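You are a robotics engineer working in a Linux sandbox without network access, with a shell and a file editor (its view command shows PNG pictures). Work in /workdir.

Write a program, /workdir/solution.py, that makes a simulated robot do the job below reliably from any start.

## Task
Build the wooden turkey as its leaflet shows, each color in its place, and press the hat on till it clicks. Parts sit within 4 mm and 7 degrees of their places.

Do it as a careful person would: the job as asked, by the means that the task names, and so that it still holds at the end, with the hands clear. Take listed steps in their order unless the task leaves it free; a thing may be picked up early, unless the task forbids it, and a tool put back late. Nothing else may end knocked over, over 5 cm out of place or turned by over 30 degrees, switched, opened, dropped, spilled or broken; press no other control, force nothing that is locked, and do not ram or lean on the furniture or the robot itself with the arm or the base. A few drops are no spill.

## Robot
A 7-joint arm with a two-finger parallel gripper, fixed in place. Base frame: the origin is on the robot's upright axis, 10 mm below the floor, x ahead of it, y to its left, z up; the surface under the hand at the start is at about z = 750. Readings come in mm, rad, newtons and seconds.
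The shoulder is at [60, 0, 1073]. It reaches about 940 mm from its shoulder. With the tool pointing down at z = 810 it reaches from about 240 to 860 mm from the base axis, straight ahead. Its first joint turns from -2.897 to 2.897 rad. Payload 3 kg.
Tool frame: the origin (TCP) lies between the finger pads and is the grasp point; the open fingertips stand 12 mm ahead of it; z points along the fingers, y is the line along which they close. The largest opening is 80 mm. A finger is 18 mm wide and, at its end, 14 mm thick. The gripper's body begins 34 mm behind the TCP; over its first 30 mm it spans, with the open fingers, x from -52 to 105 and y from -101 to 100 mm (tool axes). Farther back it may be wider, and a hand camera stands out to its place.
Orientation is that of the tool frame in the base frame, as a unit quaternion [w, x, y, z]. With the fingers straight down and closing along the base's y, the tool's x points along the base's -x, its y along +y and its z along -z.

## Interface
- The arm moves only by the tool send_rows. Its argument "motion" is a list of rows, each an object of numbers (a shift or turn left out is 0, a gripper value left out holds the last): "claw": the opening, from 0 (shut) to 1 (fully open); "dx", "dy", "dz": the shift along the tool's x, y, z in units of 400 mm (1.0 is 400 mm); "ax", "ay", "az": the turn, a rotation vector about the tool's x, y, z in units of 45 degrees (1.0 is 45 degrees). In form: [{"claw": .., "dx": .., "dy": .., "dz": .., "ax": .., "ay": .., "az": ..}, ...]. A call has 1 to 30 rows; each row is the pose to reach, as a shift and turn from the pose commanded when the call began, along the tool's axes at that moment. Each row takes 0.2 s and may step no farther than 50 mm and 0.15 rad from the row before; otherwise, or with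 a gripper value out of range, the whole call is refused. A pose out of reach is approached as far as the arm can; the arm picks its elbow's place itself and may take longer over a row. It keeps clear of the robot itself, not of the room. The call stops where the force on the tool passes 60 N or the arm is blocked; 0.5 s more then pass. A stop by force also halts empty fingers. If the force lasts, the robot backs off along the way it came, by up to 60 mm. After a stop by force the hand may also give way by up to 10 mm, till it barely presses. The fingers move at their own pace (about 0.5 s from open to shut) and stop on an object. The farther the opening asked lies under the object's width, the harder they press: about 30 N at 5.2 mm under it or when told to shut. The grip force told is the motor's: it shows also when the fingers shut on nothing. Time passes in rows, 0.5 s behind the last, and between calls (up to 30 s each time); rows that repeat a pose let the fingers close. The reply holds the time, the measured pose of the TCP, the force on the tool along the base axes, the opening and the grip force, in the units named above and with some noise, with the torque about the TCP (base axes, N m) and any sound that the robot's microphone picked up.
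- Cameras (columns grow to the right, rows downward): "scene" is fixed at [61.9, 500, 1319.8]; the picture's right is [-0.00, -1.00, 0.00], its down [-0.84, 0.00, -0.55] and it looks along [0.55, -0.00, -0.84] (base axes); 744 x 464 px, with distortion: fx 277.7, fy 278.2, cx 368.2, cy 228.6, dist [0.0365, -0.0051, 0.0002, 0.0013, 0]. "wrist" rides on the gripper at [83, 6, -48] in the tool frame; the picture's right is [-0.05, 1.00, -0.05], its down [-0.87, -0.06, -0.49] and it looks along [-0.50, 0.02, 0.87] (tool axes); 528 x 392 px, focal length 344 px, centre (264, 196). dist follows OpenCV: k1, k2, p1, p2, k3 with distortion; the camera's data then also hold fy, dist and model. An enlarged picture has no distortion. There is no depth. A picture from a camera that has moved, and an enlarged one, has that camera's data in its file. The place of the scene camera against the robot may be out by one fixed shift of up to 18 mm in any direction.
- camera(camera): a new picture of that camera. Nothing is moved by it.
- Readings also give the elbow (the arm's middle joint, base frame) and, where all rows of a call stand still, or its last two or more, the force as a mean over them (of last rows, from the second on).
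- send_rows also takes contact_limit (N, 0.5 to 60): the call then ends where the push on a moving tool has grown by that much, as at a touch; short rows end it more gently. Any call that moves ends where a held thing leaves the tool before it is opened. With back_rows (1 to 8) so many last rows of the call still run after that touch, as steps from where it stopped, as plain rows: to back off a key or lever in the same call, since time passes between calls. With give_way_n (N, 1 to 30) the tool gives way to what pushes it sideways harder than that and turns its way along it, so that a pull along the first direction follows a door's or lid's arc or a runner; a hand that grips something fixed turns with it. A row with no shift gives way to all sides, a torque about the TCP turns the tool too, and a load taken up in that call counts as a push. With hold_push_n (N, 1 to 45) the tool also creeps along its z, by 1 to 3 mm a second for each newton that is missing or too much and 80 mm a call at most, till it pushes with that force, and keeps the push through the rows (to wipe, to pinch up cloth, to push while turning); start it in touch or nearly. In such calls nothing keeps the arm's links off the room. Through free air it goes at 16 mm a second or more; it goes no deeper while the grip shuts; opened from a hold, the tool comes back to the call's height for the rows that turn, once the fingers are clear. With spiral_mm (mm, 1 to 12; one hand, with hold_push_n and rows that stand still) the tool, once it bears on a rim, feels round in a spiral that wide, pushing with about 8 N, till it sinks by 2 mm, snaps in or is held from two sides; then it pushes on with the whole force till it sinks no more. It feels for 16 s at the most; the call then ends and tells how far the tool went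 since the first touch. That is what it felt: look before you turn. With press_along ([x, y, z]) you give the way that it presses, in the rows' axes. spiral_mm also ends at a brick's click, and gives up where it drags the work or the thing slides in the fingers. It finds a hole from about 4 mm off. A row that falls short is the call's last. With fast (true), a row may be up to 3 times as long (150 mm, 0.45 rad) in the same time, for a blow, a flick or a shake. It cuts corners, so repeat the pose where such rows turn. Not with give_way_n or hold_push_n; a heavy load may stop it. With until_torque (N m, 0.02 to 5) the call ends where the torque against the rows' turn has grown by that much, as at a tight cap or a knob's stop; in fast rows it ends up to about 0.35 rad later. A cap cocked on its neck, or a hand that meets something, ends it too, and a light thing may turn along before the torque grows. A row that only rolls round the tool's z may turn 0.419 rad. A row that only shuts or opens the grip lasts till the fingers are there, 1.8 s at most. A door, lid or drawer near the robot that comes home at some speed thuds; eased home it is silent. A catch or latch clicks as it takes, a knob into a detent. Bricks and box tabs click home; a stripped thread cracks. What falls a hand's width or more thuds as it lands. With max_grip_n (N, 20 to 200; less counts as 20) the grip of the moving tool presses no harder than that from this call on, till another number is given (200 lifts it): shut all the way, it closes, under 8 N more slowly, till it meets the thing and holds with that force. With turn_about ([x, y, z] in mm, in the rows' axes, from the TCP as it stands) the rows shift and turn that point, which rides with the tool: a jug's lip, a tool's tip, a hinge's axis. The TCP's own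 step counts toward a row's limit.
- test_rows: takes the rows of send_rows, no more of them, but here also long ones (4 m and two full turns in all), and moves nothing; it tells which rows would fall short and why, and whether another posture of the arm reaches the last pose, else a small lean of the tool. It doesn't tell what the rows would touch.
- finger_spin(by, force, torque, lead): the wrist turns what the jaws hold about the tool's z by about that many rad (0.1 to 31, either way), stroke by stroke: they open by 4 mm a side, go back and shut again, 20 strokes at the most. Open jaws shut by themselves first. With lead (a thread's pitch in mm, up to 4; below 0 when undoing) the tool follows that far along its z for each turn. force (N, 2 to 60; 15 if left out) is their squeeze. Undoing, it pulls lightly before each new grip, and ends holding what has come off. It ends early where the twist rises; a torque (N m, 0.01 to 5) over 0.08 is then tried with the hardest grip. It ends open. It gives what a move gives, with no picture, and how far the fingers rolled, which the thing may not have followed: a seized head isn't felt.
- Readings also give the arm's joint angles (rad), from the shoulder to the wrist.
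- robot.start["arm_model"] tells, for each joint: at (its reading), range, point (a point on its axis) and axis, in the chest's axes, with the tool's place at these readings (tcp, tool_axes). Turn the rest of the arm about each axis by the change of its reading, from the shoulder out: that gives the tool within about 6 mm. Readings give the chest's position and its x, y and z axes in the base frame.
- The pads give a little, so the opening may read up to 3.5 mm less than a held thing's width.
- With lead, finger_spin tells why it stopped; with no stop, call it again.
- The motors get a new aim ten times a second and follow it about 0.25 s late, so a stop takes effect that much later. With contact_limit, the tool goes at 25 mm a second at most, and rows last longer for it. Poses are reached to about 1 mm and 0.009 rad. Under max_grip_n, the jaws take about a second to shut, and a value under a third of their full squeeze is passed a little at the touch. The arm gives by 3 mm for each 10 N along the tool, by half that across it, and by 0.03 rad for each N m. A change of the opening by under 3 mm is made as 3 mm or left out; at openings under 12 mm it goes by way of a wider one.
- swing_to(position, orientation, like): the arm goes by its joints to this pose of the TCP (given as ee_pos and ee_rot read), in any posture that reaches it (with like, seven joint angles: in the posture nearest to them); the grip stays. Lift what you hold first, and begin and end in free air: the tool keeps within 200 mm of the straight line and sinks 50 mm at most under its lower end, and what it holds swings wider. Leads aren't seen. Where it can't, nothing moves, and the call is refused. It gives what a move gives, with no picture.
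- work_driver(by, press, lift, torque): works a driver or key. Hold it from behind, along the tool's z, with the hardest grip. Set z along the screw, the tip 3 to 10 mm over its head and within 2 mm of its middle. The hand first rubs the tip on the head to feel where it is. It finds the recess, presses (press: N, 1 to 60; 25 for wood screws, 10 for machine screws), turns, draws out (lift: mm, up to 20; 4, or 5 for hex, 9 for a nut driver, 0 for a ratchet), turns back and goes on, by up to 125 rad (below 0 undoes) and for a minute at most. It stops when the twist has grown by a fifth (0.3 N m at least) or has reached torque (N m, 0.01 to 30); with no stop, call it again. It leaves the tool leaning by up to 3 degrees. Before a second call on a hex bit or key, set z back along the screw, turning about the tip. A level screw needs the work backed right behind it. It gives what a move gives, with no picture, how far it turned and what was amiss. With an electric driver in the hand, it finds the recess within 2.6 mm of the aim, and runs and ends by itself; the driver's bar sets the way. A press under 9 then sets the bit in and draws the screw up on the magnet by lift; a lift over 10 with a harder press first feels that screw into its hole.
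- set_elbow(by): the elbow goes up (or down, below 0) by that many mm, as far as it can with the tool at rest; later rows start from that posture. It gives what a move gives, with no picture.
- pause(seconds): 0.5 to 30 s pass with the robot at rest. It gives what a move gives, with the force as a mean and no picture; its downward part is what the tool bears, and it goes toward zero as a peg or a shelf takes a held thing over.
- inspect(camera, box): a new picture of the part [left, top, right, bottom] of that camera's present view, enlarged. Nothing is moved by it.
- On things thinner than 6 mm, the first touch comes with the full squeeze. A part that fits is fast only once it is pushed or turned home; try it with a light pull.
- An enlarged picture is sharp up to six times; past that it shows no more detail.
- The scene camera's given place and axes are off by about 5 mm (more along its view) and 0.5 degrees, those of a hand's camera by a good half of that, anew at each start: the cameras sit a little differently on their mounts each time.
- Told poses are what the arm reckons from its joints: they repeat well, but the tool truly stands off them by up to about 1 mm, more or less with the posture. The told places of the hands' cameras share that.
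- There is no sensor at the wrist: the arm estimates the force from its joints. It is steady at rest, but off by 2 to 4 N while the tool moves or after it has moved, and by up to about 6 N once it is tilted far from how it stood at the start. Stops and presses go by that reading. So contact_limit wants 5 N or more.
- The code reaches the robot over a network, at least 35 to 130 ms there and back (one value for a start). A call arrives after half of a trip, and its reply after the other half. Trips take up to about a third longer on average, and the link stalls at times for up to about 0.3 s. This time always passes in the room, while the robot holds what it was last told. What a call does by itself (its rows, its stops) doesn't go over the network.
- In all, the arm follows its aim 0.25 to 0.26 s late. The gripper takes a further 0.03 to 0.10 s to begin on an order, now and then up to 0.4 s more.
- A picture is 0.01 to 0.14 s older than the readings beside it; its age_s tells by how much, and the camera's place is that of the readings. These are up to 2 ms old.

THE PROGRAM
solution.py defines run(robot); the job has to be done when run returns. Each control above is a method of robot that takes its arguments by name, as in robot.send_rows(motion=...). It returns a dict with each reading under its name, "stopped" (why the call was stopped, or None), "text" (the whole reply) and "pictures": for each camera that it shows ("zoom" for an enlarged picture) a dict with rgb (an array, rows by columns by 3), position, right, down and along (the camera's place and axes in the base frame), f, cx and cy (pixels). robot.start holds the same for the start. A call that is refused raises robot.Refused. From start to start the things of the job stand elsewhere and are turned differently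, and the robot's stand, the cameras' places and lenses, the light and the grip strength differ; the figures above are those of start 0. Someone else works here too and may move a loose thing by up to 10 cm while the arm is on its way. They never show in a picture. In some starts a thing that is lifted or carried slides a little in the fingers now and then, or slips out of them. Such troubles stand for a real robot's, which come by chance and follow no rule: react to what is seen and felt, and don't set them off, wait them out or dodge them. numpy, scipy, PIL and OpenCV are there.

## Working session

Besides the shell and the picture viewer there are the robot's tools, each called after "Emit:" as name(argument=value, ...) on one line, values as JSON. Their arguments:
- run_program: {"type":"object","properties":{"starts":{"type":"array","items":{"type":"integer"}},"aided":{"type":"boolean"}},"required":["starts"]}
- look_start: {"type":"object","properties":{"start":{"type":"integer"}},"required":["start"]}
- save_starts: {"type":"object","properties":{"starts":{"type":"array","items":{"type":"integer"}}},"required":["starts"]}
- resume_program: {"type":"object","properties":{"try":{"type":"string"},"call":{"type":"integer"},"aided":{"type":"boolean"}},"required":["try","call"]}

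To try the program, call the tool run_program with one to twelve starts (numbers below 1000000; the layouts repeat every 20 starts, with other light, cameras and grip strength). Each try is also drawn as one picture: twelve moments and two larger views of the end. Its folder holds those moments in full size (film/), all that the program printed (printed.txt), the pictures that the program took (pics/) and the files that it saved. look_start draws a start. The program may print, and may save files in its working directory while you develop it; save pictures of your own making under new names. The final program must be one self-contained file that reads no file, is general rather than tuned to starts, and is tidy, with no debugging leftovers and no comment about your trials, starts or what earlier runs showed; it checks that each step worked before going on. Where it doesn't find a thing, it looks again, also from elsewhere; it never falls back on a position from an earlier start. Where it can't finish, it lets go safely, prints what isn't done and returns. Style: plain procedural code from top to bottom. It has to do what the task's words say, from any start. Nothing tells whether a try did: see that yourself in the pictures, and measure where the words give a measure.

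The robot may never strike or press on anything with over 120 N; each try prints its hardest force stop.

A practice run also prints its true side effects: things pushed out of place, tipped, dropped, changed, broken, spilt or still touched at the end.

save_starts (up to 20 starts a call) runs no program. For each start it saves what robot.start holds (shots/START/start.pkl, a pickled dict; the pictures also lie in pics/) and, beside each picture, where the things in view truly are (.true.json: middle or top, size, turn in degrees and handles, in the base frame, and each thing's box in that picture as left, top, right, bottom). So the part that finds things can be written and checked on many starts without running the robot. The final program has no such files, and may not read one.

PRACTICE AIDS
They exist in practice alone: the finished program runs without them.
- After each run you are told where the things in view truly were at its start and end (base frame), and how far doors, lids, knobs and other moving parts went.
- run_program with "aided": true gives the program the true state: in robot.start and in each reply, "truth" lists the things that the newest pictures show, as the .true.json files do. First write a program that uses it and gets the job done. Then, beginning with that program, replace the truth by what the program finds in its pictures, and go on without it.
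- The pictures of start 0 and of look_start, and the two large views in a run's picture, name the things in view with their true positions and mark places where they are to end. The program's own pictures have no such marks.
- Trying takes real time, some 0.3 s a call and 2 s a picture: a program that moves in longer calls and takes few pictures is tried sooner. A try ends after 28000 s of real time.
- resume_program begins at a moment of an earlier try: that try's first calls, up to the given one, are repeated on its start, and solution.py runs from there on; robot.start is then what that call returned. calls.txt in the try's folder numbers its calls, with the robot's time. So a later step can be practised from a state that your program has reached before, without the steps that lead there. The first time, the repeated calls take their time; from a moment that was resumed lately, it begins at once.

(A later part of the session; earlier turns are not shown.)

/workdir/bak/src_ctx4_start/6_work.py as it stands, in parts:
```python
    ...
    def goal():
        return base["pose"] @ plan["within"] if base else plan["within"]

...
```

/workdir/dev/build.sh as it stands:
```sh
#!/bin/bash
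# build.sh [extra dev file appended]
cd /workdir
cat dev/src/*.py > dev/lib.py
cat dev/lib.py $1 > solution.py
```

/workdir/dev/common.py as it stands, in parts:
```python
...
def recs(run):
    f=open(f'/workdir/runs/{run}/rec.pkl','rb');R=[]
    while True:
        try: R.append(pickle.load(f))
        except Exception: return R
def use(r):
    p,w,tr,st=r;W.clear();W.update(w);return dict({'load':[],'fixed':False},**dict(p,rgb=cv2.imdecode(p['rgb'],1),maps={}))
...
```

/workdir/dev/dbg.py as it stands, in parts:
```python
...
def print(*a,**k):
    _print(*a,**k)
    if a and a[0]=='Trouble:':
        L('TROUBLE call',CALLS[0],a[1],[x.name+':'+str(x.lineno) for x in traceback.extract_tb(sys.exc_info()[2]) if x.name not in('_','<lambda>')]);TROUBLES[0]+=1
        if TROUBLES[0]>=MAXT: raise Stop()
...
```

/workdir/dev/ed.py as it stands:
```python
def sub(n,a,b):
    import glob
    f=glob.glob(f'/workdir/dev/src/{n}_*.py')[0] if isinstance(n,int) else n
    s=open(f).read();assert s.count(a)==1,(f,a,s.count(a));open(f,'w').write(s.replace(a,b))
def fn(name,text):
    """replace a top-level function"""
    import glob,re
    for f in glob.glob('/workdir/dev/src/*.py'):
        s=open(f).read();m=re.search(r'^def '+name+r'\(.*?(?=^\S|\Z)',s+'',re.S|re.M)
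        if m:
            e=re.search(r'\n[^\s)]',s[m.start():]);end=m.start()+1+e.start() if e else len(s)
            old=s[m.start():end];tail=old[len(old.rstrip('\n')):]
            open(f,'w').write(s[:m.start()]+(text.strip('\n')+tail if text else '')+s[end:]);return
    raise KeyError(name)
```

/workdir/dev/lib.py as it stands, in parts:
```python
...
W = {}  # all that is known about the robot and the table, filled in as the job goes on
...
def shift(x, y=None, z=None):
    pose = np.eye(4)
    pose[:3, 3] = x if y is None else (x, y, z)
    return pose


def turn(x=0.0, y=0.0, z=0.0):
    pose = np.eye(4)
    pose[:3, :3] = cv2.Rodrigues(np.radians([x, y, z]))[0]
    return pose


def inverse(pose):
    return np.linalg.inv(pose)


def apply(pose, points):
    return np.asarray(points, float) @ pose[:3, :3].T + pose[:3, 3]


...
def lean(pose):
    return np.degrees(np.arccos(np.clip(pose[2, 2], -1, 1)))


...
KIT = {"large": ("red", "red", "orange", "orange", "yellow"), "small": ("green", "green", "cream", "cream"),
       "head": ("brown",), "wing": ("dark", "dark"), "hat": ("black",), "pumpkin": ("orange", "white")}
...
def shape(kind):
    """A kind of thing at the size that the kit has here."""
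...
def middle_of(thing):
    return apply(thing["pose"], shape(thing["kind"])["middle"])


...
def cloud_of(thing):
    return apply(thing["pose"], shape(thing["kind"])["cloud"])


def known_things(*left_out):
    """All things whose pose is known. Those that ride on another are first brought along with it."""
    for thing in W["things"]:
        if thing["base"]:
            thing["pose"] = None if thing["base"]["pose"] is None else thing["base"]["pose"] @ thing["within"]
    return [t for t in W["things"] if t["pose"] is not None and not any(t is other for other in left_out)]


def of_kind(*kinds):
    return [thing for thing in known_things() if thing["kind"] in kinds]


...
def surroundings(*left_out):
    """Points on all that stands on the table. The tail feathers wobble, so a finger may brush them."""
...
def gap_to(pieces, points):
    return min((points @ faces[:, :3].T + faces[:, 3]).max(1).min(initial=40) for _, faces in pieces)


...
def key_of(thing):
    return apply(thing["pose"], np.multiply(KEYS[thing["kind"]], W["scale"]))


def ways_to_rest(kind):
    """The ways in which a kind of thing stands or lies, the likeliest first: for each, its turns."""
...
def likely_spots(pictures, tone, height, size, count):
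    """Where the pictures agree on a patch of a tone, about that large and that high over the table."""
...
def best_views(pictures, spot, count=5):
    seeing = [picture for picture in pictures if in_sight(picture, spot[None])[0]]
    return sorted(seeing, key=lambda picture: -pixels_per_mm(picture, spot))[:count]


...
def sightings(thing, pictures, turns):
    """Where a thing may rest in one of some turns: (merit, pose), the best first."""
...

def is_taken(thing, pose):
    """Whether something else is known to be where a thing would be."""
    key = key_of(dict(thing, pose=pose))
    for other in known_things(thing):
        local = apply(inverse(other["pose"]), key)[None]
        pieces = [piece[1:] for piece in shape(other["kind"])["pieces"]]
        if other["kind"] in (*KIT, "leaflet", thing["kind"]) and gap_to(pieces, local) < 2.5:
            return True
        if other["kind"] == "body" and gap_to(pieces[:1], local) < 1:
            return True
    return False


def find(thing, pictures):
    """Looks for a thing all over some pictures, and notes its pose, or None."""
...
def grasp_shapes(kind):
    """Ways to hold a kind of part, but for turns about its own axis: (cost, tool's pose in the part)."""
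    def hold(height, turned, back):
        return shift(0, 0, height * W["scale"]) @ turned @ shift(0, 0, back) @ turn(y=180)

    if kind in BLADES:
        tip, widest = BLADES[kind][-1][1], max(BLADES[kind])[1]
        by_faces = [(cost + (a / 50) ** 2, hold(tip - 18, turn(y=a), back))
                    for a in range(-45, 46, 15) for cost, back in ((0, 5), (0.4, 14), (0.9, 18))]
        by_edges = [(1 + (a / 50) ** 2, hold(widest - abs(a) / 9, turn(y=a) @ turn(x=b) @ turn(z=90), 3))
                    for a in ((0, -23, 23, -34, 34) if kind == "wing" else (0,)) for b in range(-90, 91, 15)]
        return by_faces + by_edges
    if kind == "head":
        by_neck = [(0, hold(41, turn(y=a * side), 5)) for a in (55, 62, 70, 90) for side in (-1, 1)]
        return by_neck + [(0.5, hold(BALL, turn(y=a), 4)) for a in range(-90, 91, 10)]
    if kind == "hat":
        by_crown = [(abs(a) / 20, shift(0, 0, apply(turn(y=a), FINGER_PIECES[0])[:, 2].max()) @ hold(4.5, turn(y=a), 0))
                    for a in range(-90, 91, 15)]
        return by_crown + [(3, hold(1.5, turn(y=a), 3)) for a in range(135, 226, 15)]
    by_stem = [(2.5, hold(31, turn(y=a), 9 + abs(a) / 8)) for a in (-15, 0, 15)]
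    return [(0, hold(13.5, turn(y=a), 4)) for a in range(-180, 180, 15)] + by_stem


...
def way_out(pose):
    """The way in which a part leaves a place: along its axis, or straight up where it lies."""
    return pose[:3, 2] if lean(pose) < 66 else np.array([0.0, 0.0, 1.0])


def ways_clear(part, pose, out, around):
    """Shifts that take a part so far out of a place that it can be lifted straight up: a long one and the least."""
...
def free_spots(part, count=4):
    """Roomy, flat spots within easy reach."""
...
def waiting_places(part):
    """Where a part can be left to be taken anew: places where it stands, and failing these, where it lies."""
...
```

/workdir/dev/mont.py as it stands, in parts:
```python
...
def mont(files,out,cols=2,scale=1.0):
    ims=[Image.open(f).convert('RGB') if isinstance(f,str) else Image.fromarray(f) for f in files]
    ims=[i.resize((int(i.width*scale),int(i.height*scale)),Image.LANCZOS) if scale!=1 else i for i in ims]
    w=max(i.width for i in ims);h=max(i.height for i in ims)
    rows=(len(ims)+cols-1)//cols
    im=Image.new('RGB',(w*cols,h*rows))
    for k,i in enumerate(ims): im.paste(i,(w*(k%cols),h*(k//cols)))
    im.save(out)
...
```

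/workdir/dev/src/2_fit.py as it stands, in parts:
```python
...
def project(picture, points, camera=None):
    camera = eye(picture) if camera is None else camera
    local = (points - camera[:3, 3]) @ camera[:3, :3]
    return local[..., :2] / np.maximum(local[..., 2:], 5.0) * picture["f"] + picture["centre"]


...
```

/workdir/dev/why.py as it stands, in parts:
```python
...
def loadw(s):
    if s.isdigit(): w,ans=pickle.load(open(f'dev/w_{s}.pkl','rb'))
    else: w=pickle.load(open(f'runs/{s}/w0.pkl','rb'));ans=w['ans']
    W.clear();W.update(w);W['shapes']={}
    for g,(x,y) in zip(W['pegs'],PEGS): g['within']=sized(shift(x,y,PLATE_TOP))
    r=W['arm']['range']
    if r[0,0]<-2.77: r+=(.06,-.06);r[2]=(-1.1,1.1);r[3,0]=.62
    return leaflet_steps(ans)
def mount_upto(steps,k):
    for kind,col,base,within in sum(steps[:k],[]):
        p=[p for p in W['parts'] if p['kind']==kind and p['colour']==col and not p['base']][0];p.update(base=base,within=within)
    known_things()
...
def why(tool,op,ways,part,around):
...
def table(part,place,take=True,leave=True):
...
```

```bash
cd /workdir/dev && python3 - <<'E'
from ed import *
sub(5,'''        by_edges = [(1 + (a / 50) ** 2, hold(widest - abs(a) / 9, turn(y=a) @ turn(x=b) @ turn(z=90), 3))
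                    for a in ((0, -23, 23, -34, 34) if kind == "wing" else (0,)) for b in range(-90, 91, 15)]
''','''        slants = ((1, 0, 3), (1.2, 23, 3), (1.8, 34, 7), (4, 45, 11))[:4 if kind == "wing" else 1]
        by_edges = [(cost, hold(widest - slant / 9, turn(y=a) @ turn(x=b) @ turn(z=90), back))
                    for cost, slant, back in slants for a in {-slant, slant} for b in range(-90, 91, 15)]
''')
E
cd ..; dev/build.sh dev/dbg.py; cat > dev/t1.py <<'E'
from why import *
for s in ('52','021_start44'):
 steps=loadw(s);mount_upto(steps,2)
 part=of_kind('wing')[0];part['pose']=shift(400,0,900)
 pl=max(steps[2],key=lambda p:np.linalg.norm((p[2]['pose']@p[3])[:2,3]))
 around=surroundings(part);goal=pl[2]['pose']@pl[3];ways=ways_clear(part,goal,way_out(goal),around);print(ways,np.linalg.norm(apply(goal,(0,0,54))[:2]))
 for a,back in ((34,7),(45,11)):
  for b in (0,8,15,22,30,45):
    s=f'{a} {b}'
    for roll in (0,180):
        G=shift(0,0,(54-a/9)*W['scale'])@turn(y=-a*np.sign(pl[3][0,3]))@turn(x=b)@turn(z=90+roll)@shift(0,0,back)@turn(y=180)
        s+=f' | {180-lean(goal@G):.0f} '+why(goal@G,44,ways,part,around)
    if b>=0: print(s)
R=recs('021_start43');ns=[i for i,r in enumerate(R) if 'survey' in r[3]][:14];P=[use(R[i]) for i in ns];loadw('021_start43');W['lenses']=None
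ims=[]
for spot in ((253,453,795),(783,-97,760)):
  for p in best_views(P,np.array(spot,float),6):
    c=project(p,np.array(spot,float));ims.append(cv2.resize(cv2.getRectSubPix(p['rgb'],(110,110),(float(c[0]),float(c[1]))),None,fx=2,fy=2))
mont(ims,'view/s.png',6,1)
w=[t for t in W['parts'] if t['kind']=='wing'][1]
for turns in ways_to_rest('wing'): print([(round(m,2),apply(p,(0,0,50)).round(),is_taken(w,p)) for m,p in sightings(w,P,turns)])
print(likely_spots(P,'dark',60,26,25).round())
E
python3 dev/t1.py
```

```text
[array([46.4 , 21.07, 31.67]), array([24.75, 11.24, 16.89])] 768.1865814819785
34 0 | 24 hit small0 | 24 hit large-2
34 8 | 25 reach | 25 hit large0
34 15 | 28 reach | 28 reach
34 22 | 32 reach | 32 reach
34 30 | 38 reach | 38 reach
34 45 | 50 hit leaflet-3 | 50 hit leaflet-3
45 0 | 13 hit small-4 | 13 OK2.8large5
45 8 | 15 hit small1 | 15 OK1.7large4
45 15 | 20 OK2.1body4 | 20 OK1.8large3
45 22 | 25 OK2.8body3 | 25 OK2.3body3
45 30 | 33 back reach | 33 back reach
45 45 | 47 reach | 47 reach
[array([25.54, 44.06, 31.72]), array([13.62, 23.5 , 16.92])] 735.0456417950319
34 0 | 24 hit small0 | 24 hit large-6
34 8 | 25 OK2.6small2 | 25 hit large-4
34 15 | 28 OK1.4small5 | 28 hit large-1
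34 22 | 32 OK0.2small10 | 32 OK1.5large4
34 30 | 38 OK0.6body8 | 38 OK0.6body8
34 45 | 50 OK1.4body6 | 50 OK1.3body6
45 0 | 13 hit small-5 | 13 OK2.6large2
45 8 | 15 hit small-1 | 15 OK1.6large4
45 15 | 20 OK1.5small4 | 20 OK1.3body5
45 22 | 25 OK1.5body4 | 25 OK1.5body4
45 30 | 32 OK1.7body4 | 32 OK1.5body4
45 45 | 46 OK2.9body3 | 46 OK2.6body3
[(np.float64(0.66), array([763.,  29., 803.]), True), (np.float64(0.54), array([253., 452., 803.]), False), (np.float64(0.23), array([862.,  12., 792.]), False), (np.float64(0.2), array([867.,  13., 797.]), False), (np.float64(0.19), array([ 748., -116.,  804.]), False), (np.float64(0.14), array([1026., -242.,  796.]), False), (np.float64(0.12), array([410., 606., 802.]), False), (np.float64(0.12), array([746., 130., 798.]), False)]
[(np.float64(0.64), array([ 776., -109.,  756.]), False), (np.float64(0.35), array([815.,  56., 753.]), False), (np.float64(0.28), array([409., 622., 752.]), False), (np.float64(0.22), array([ 870., -106.,  757.]), False), (np.float64(0.21), array([ 930., -347.,  750.]), False), (np.float64(0.18), array([1034.,  -17.,  751.]), False), (np.float64(0.11), array([265., 467., 760.]), False), (np.float64(0.11), array([911.,   3., 754.]), False)]
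[[ 760.   26.  806.]
 [ 252.  450.  806.]
 [ 736. -110.  806.]
 [1004. -254.  806.]
 [ 856.    6.  806.]
 [ 884.   10.  806.]
 [ 956.    6.  806.]
 [ 408.  590.  806.]
 [ 736.  146.  806.]
 [ 764.   94.  806.]
 [ 520.  646.  806.]
 [1028.    2.  806.]
 [ 680.  242.  806.]
 [ 840. -294.  806.]
 [ 576.   54.  806.]
 [ 568. -230.  806.]
 [ 640.  130.  806.]
 [ 544.   50.  806.]
 [ 908. -118.  806.]
 [ 908. -218.  806.]
 [ 840.  -90.  806.]
 [1048. -106.  806.]
 [ 640.  306.  806.]
 [ 476.  206.  806.]
 [ 980.  -74.  806.]]
```

View /workdir/view/s.png

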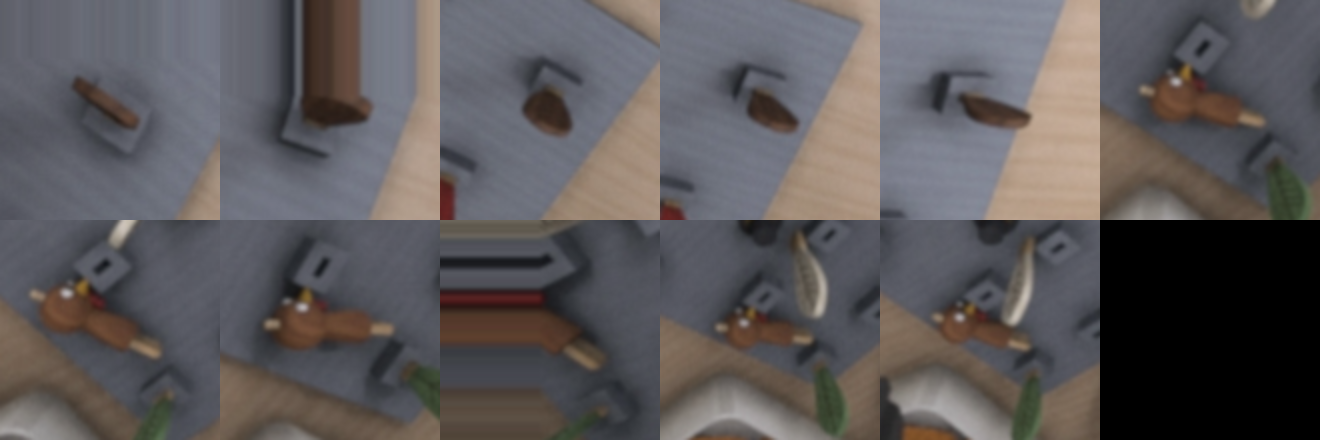

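```bash
cd /workdir/dev && python3 - <<'E'
from ed import *
sub(5,"for b in range(-90, 91, 15)]\n        return by_faces","for b in np.linspace(-88, 88, 17)]\n        return by_faces")
fn('is_taken','''
def is_taken(thing, pose):
    """Whether something else is known to be where a thing would be."""
    key, cloud = key_of(dict(thing, pose=pose)), cloud_of(dict(thing, pose=pose))
    for other in known_things(thing):
        pieces = [piece[1:] for piece in shape(other["kind"])["pieces"]][:1 if other["kind"] == "body" else None]
        if other["kind"] in (*KIT, "leaflet", "body", thing["kind"]):
            if gap_to(pieces, apply(inverse(other["pose"]), key)[None]) < 2:
                return True
        if other["kind"] in KIT and thing["kind"] in KIT:
            if np.mean(cKDTree(cloud_of(other)).query(cloud, distance_upper_bound=5)[0] < 5) > 0.35:
                return True
    return False
''')
E
cd ..; dev/build.sh dev/dbg.py; cat > dev/t1.py <<'E'
from why import *
R=recs('021_start43');ns=[i for i,r in enumerate(R) if 'survey' in r[3]][:14];P=[use(R[i]) for i in ns];steps=loadw('021_start43')
w=[t for t in W['parts'] if t['kind']=='wing'][1];print(np.mean(cKDTree(cloud_of(of_kind('head')[0])).query(cloud_of(w))[0]<5));find(w,P);print(middle_of(w))
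mount_upto(steps,5);part=of_kind('pumpkin')[1];print(lean(part['pose']),part['pose'])
table(part,steps[5][1]);print(free_spots(part),[len(x) for x in waiting_places(part)])
steps=loadw('52');mount_upto(steps,1);print([(t['kind'],middle_of(t).round(),round(lean(t['pose']))) for t in of_kind('wing','small','head','hat')])
part=max(of_kind('small'),key=lambda t:np.linalg.norm(t['pose'][:2,3]));print(part['pose']);table(part,None,True,False)
E
python3 dev/t1.py | grep -v "c0.[49] w6\|c1.[0237] w6\|c0.[58] w6"
```

```text
0.5807291666666666
[253.05 451.72 787.8 ]
70.03812024761515 [[   0.63    0.27   -0.73  638.96]
 [  -0.77    0.21   -0.59 -269.18]
 [  -0.      0.94    0.34  759.7 ]
 [   0.      0.      0.      1.  ]]
c0.0 w39 z[ 0.   -0.87  0.5 ] x[ 0.  -0.5 -0.9] | hit ground/fence-44 | 120 hit ground/fence-151
c0.0 w39 z[ 0. -1.  0.] x[-0. -0. -1.] | OK1.2holder10 | 90 hit ground/fence-98
c0.0 w39 z[ 0.   -0.97 -0.26] x[-0.   0.3 -1. ] | hit clutter-2 | 75 hit ground/fence-74
c0.0 w39 z[ 0.   -0.87 -0.5 ] x[-0.   0.5 -0.9] | hit clutter-15 | 60 hit ground/fence-44
c0.0 w39 z[ 0.   -0.71 -0.71] x[-0.   0.7 -0.7] | hit clutter-19 | 45 hit large-38
c0.0 w39 z[ 0.   -0.26 -0.97] x[-0.   1.  -0.3] | hit clutter-43 | 15 hit hat-30
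c0.0 w39 z[-0. -0. -1.] x[-0.  1. -0.] | hit clutter-46 | 0 hit hat-27
c0.0 w39 z[ 0.   -0.26 -0.97] x[ 0.  -1.   0.3] | hit ground/fence-52 | 15 hit hat-30
c0.0 w39 z[ 0.   -0.87 -0.5 ] x[ 0.  -0.5  0.9] | hit clutter-9 | 60 hit small-26
c0.0 w39 z[ 0.   -0.97 -0.26] x[ 0.  -0.3  1. ] | hit clutter-18 | 75 hit body-26
c0.0 w39 z[ 0. -1. -0.] x[ 0. -0.  1.] | hit clutter-7 | 90 hit ground/fence-28
c0.0 w39 z[ 0.   -0.71  0.71] x[-0.   0.7  0.7] | hit ground/fence-18 | 135 hit ground/fence-199
c0.0 w39 z[ 0.   -0.97  0.26] x[-0.   0.3  1. ] | OK0.3clutter9 | 105 hit ground/fence-91
c0.0 w39 z[ 0.   -0.71  0.71] x[ 0.  -0.7 -0.7] | hit ground/fence-71 | 135 hit ground/fence-199
c0.0 w39 z[ 0.   -0.97  0.26] x[ 0.  -0.3 -1. ] | hit ground/fence-17 | 105 hit ground/fence-113
c0.0 w39 z[-0.  0. -1.] x[ 0. -1. -0.] | hit ground/fence-81 | 0 hit hat-27
c0.0 w39 z[ 0.   -0.5  -0.87] x[ 0.  -0.9  0.5] | hit ground/fence-26 | 30 hit large-39
c0.0 w39 z[ 0.   -0.71 -0.71] x[ 0.  -0.7  0.7] | hit clutter-16 | 45 hit large-38
c0.0 w39 z[ 0.   -0.87  0.5 ] x[-0.   0.5  0.9] | hit ground/fence-1 | 120 hit ground/fence-151
c0.0 w39 z[ 0.   -0.5  -0.87] x[-0.   0.9 -0.5] | hit clutter-25 | 30 hit large-39
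c2.5 w6 z[-0.  0. -1.] x[ 0. -1. -0.] | hit ground/fence-73 | 0 hit hat-20
c2.5 w6 z[-0. -0. -1.] x[-0.  1. -0.] | hit clutter-49 | 0 hit hat-20
c2.5 w6 z[ 0.   -0.26 -0.97] x[ 0.  -1.   0.3] | hit ground/fence-43 | 15 hit head-22
c2.5 w6 z[ 0.   -0.26 -0.97] x[-0.   1.  -0.3] | hit clutter-36 | 15 hit head-22
[array([560., -70.,   0.]), array([280., 410.,   0.]), array([420., 410.,   0.]), array([ 680., -130.,    0.])] [36, 36]
[('small', array([675., 255., 790.]), 0), ('small', array([785., 324., 789.]), 1), ('small', array([708.,  97., 791.]), 0), ('small', array([850., 276., 791.]), 0), ('head', array([703., 213., 759.]), 82), ('wing', array([703., 353., 781.]), 1), ('wing', array([112., 515., 781.]), 1), ('hat', array([764., 292., 760.]), 1)]
[[ -0.79  -0.61   0.   849.72]
 [  0.61  -0.79   0.   275.86]
 [  0.     0.     1.   748.21]
 [  0.     0.     0.     1.  ]]
c0.0 w6 z[ 0.  0. -1.] x[-1. -0. -0.] | reach
c0.0 w6 z[-0.  0. -1.] x[ 1. -0. -0.] | reach
c0.1 w6 z[ 0.26  0.   -0.97] x[-1.   0.  -0.3] | hit clutter-8
c0.1 w6 z[-0.26  0.   -0.97] x[ 1.  -0.  -0.3] | reach
c0.1 w6 z[-0.26 -0.   -0.97] x[-1.   0.   0.3] | reach
c0.1 w6 z[ 0.26 -0.   -0.97] x[ 1.  -0.   0.3] | reach
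c1.0 w32 z[ 0.   -0.91 -0.41] x[-0.  -0.4  0.9] | reach
c1.0 w32 z[ 0.    0.91 -0.41] x[0.  0.4 0.9] | hit ground/fence-49
c1.0 w32 z[-0.   -0.82 -0.57] x[-0.  -0.6  0.8] | hit clutter1
c1.0 w32 z[ 0.    0.82 -0.57] x[0.  0.6 0.8] | hit ground/fence-33
c1.0 w32 z[ 0.   -0.69 -0.72] x[-0.  -0.7  0.7] | hit clutter1
c1.0 w32 z[ 0.    0.69 -0.72] x[0.  0.7 0.7] | hit clutter-14
c1.0 w32 z[-0.   -0.54 -0.84] x[-0.  -0.8  0.5] | hit clutter0
c1.0 w32 z[ 0.    0.54 -0.84] x[0.  0.8 0.5] | hit clutter-8
c1.0 w32 z[-0.   -0.37 -0.93] x[-0.  -0.9  0.4] | hit clutter1
c1.0 w32 z[ 0.    0.37 -0.93] x[0.  0.9 0.4] | hit clutter-3
c1.0 w32 z[-0.   -0.19 -0.98] x[-0.  -1.   0.2] | hit clutter1
c1.0 w32 z[ 0.    0.19 -0.98] x[0.  1.  0.2] | hit clutter1
c1.0 w32 z[ 0.  0. -1.] x[-0. -1. -0.] | reach
c1.0 w32 z[-0. -0. -1.] x[ 0.  1. -0.] | reach
c1.0 w32 z[-0.    0.19 -0.98] x[-0.  -1.  -0.2] | hit clutter1
c1.0 w32 z[-0.   -0.19 -0.98] x[ 0.   1.  -0.2] | hit clutter1
c1.0 w32 z[-0.    0.37 -0.93] x[-0.  -0.9 -0.4] | hit clutter-3
c1.0 w32 z[-0.   -0.37 -0.93] x[ 0.   0.9 -0.4] | hit clutter1
c1.0 w32 z[ 0.    0.54 -0.84] x[-0.  -0.8 -0.5] | hit clutter-8
c1.0 w32 z[-0.   -0.54 -0.84] x[ 0.   0.8 -0.5] | hit clutter0
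c1.0 w32 z[ 0.    0.69 -0.72] x[-0.  -0.7 -0.7] | hit clutter-14
c1.0 w32 z[-0.   -0.69 -0.72] x[ 0.   0.7 -0.7] | hit clutter1
c1.0 w32 z[ 0.    0.82 -0.57] x[-0.  -0.6 -0.8] | hit ground/fence-33
c1.0 w32 z[-0.   -0.82 -0.57] x[ 0.   0.6 -0.8] | hit ground/fence-7
c1.0 w32 z[-0.    0.91 -0.41] x[-0.  -0.4 -0.9] | hit ground/fence-49
c1.0 w32 z[-0.   -0.91 -0.41] x[ 0.   0.4 -0.9] | hit ground/fence-31
```

```bash
cd /workdir && ls && wc -l dev/src/*.py dev/*.py
```

```text
bak
dev
pics
runs
shots
solution.py
start0
view
   275 dev/src/1_model.py
   287 dev/src/2_fit.py
   217 dev/src/3_arm.py
   301 dev/src/4_find.py
   225 dev/src/5_plan.py
   376 dev/src/6_work.py
    68 dev/base.py
    91 dev/collect.py
    28 dev/colors.py
    49 dev/common.py
   103 dev/dbg.py
    14 dev/ed.py
    32 dev/fit2.py
    15 dev/fit3.py
    92 dev/fitbody.py
    11 dev/held.py
    24 dev/leafrect.py
  1681 dev/lib.py
    12 dev/mont.py
    12 dev/show.py
    26 dev/stock.py
     7 dev/t1.py
    28 dev/t_body.py
     8 dev/t_cal.py
    14 dev/t_f2.py
    12 dev/t_f3.py
     7 dev/t_f4.py
    24 dev/t_find.py
    14 dev/t_hand.py
    17 dev/t_ortho.py
    20 dev/t_peg.py
    22 dev/t_plan.py
    18 dev/t_rack.py
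    68 dev/t_shape.py
     9 dev/t_tour.py
    23 dev/unwrap.py
    38 dev/why.py
    20 dev/x1.py
  4288 total
```

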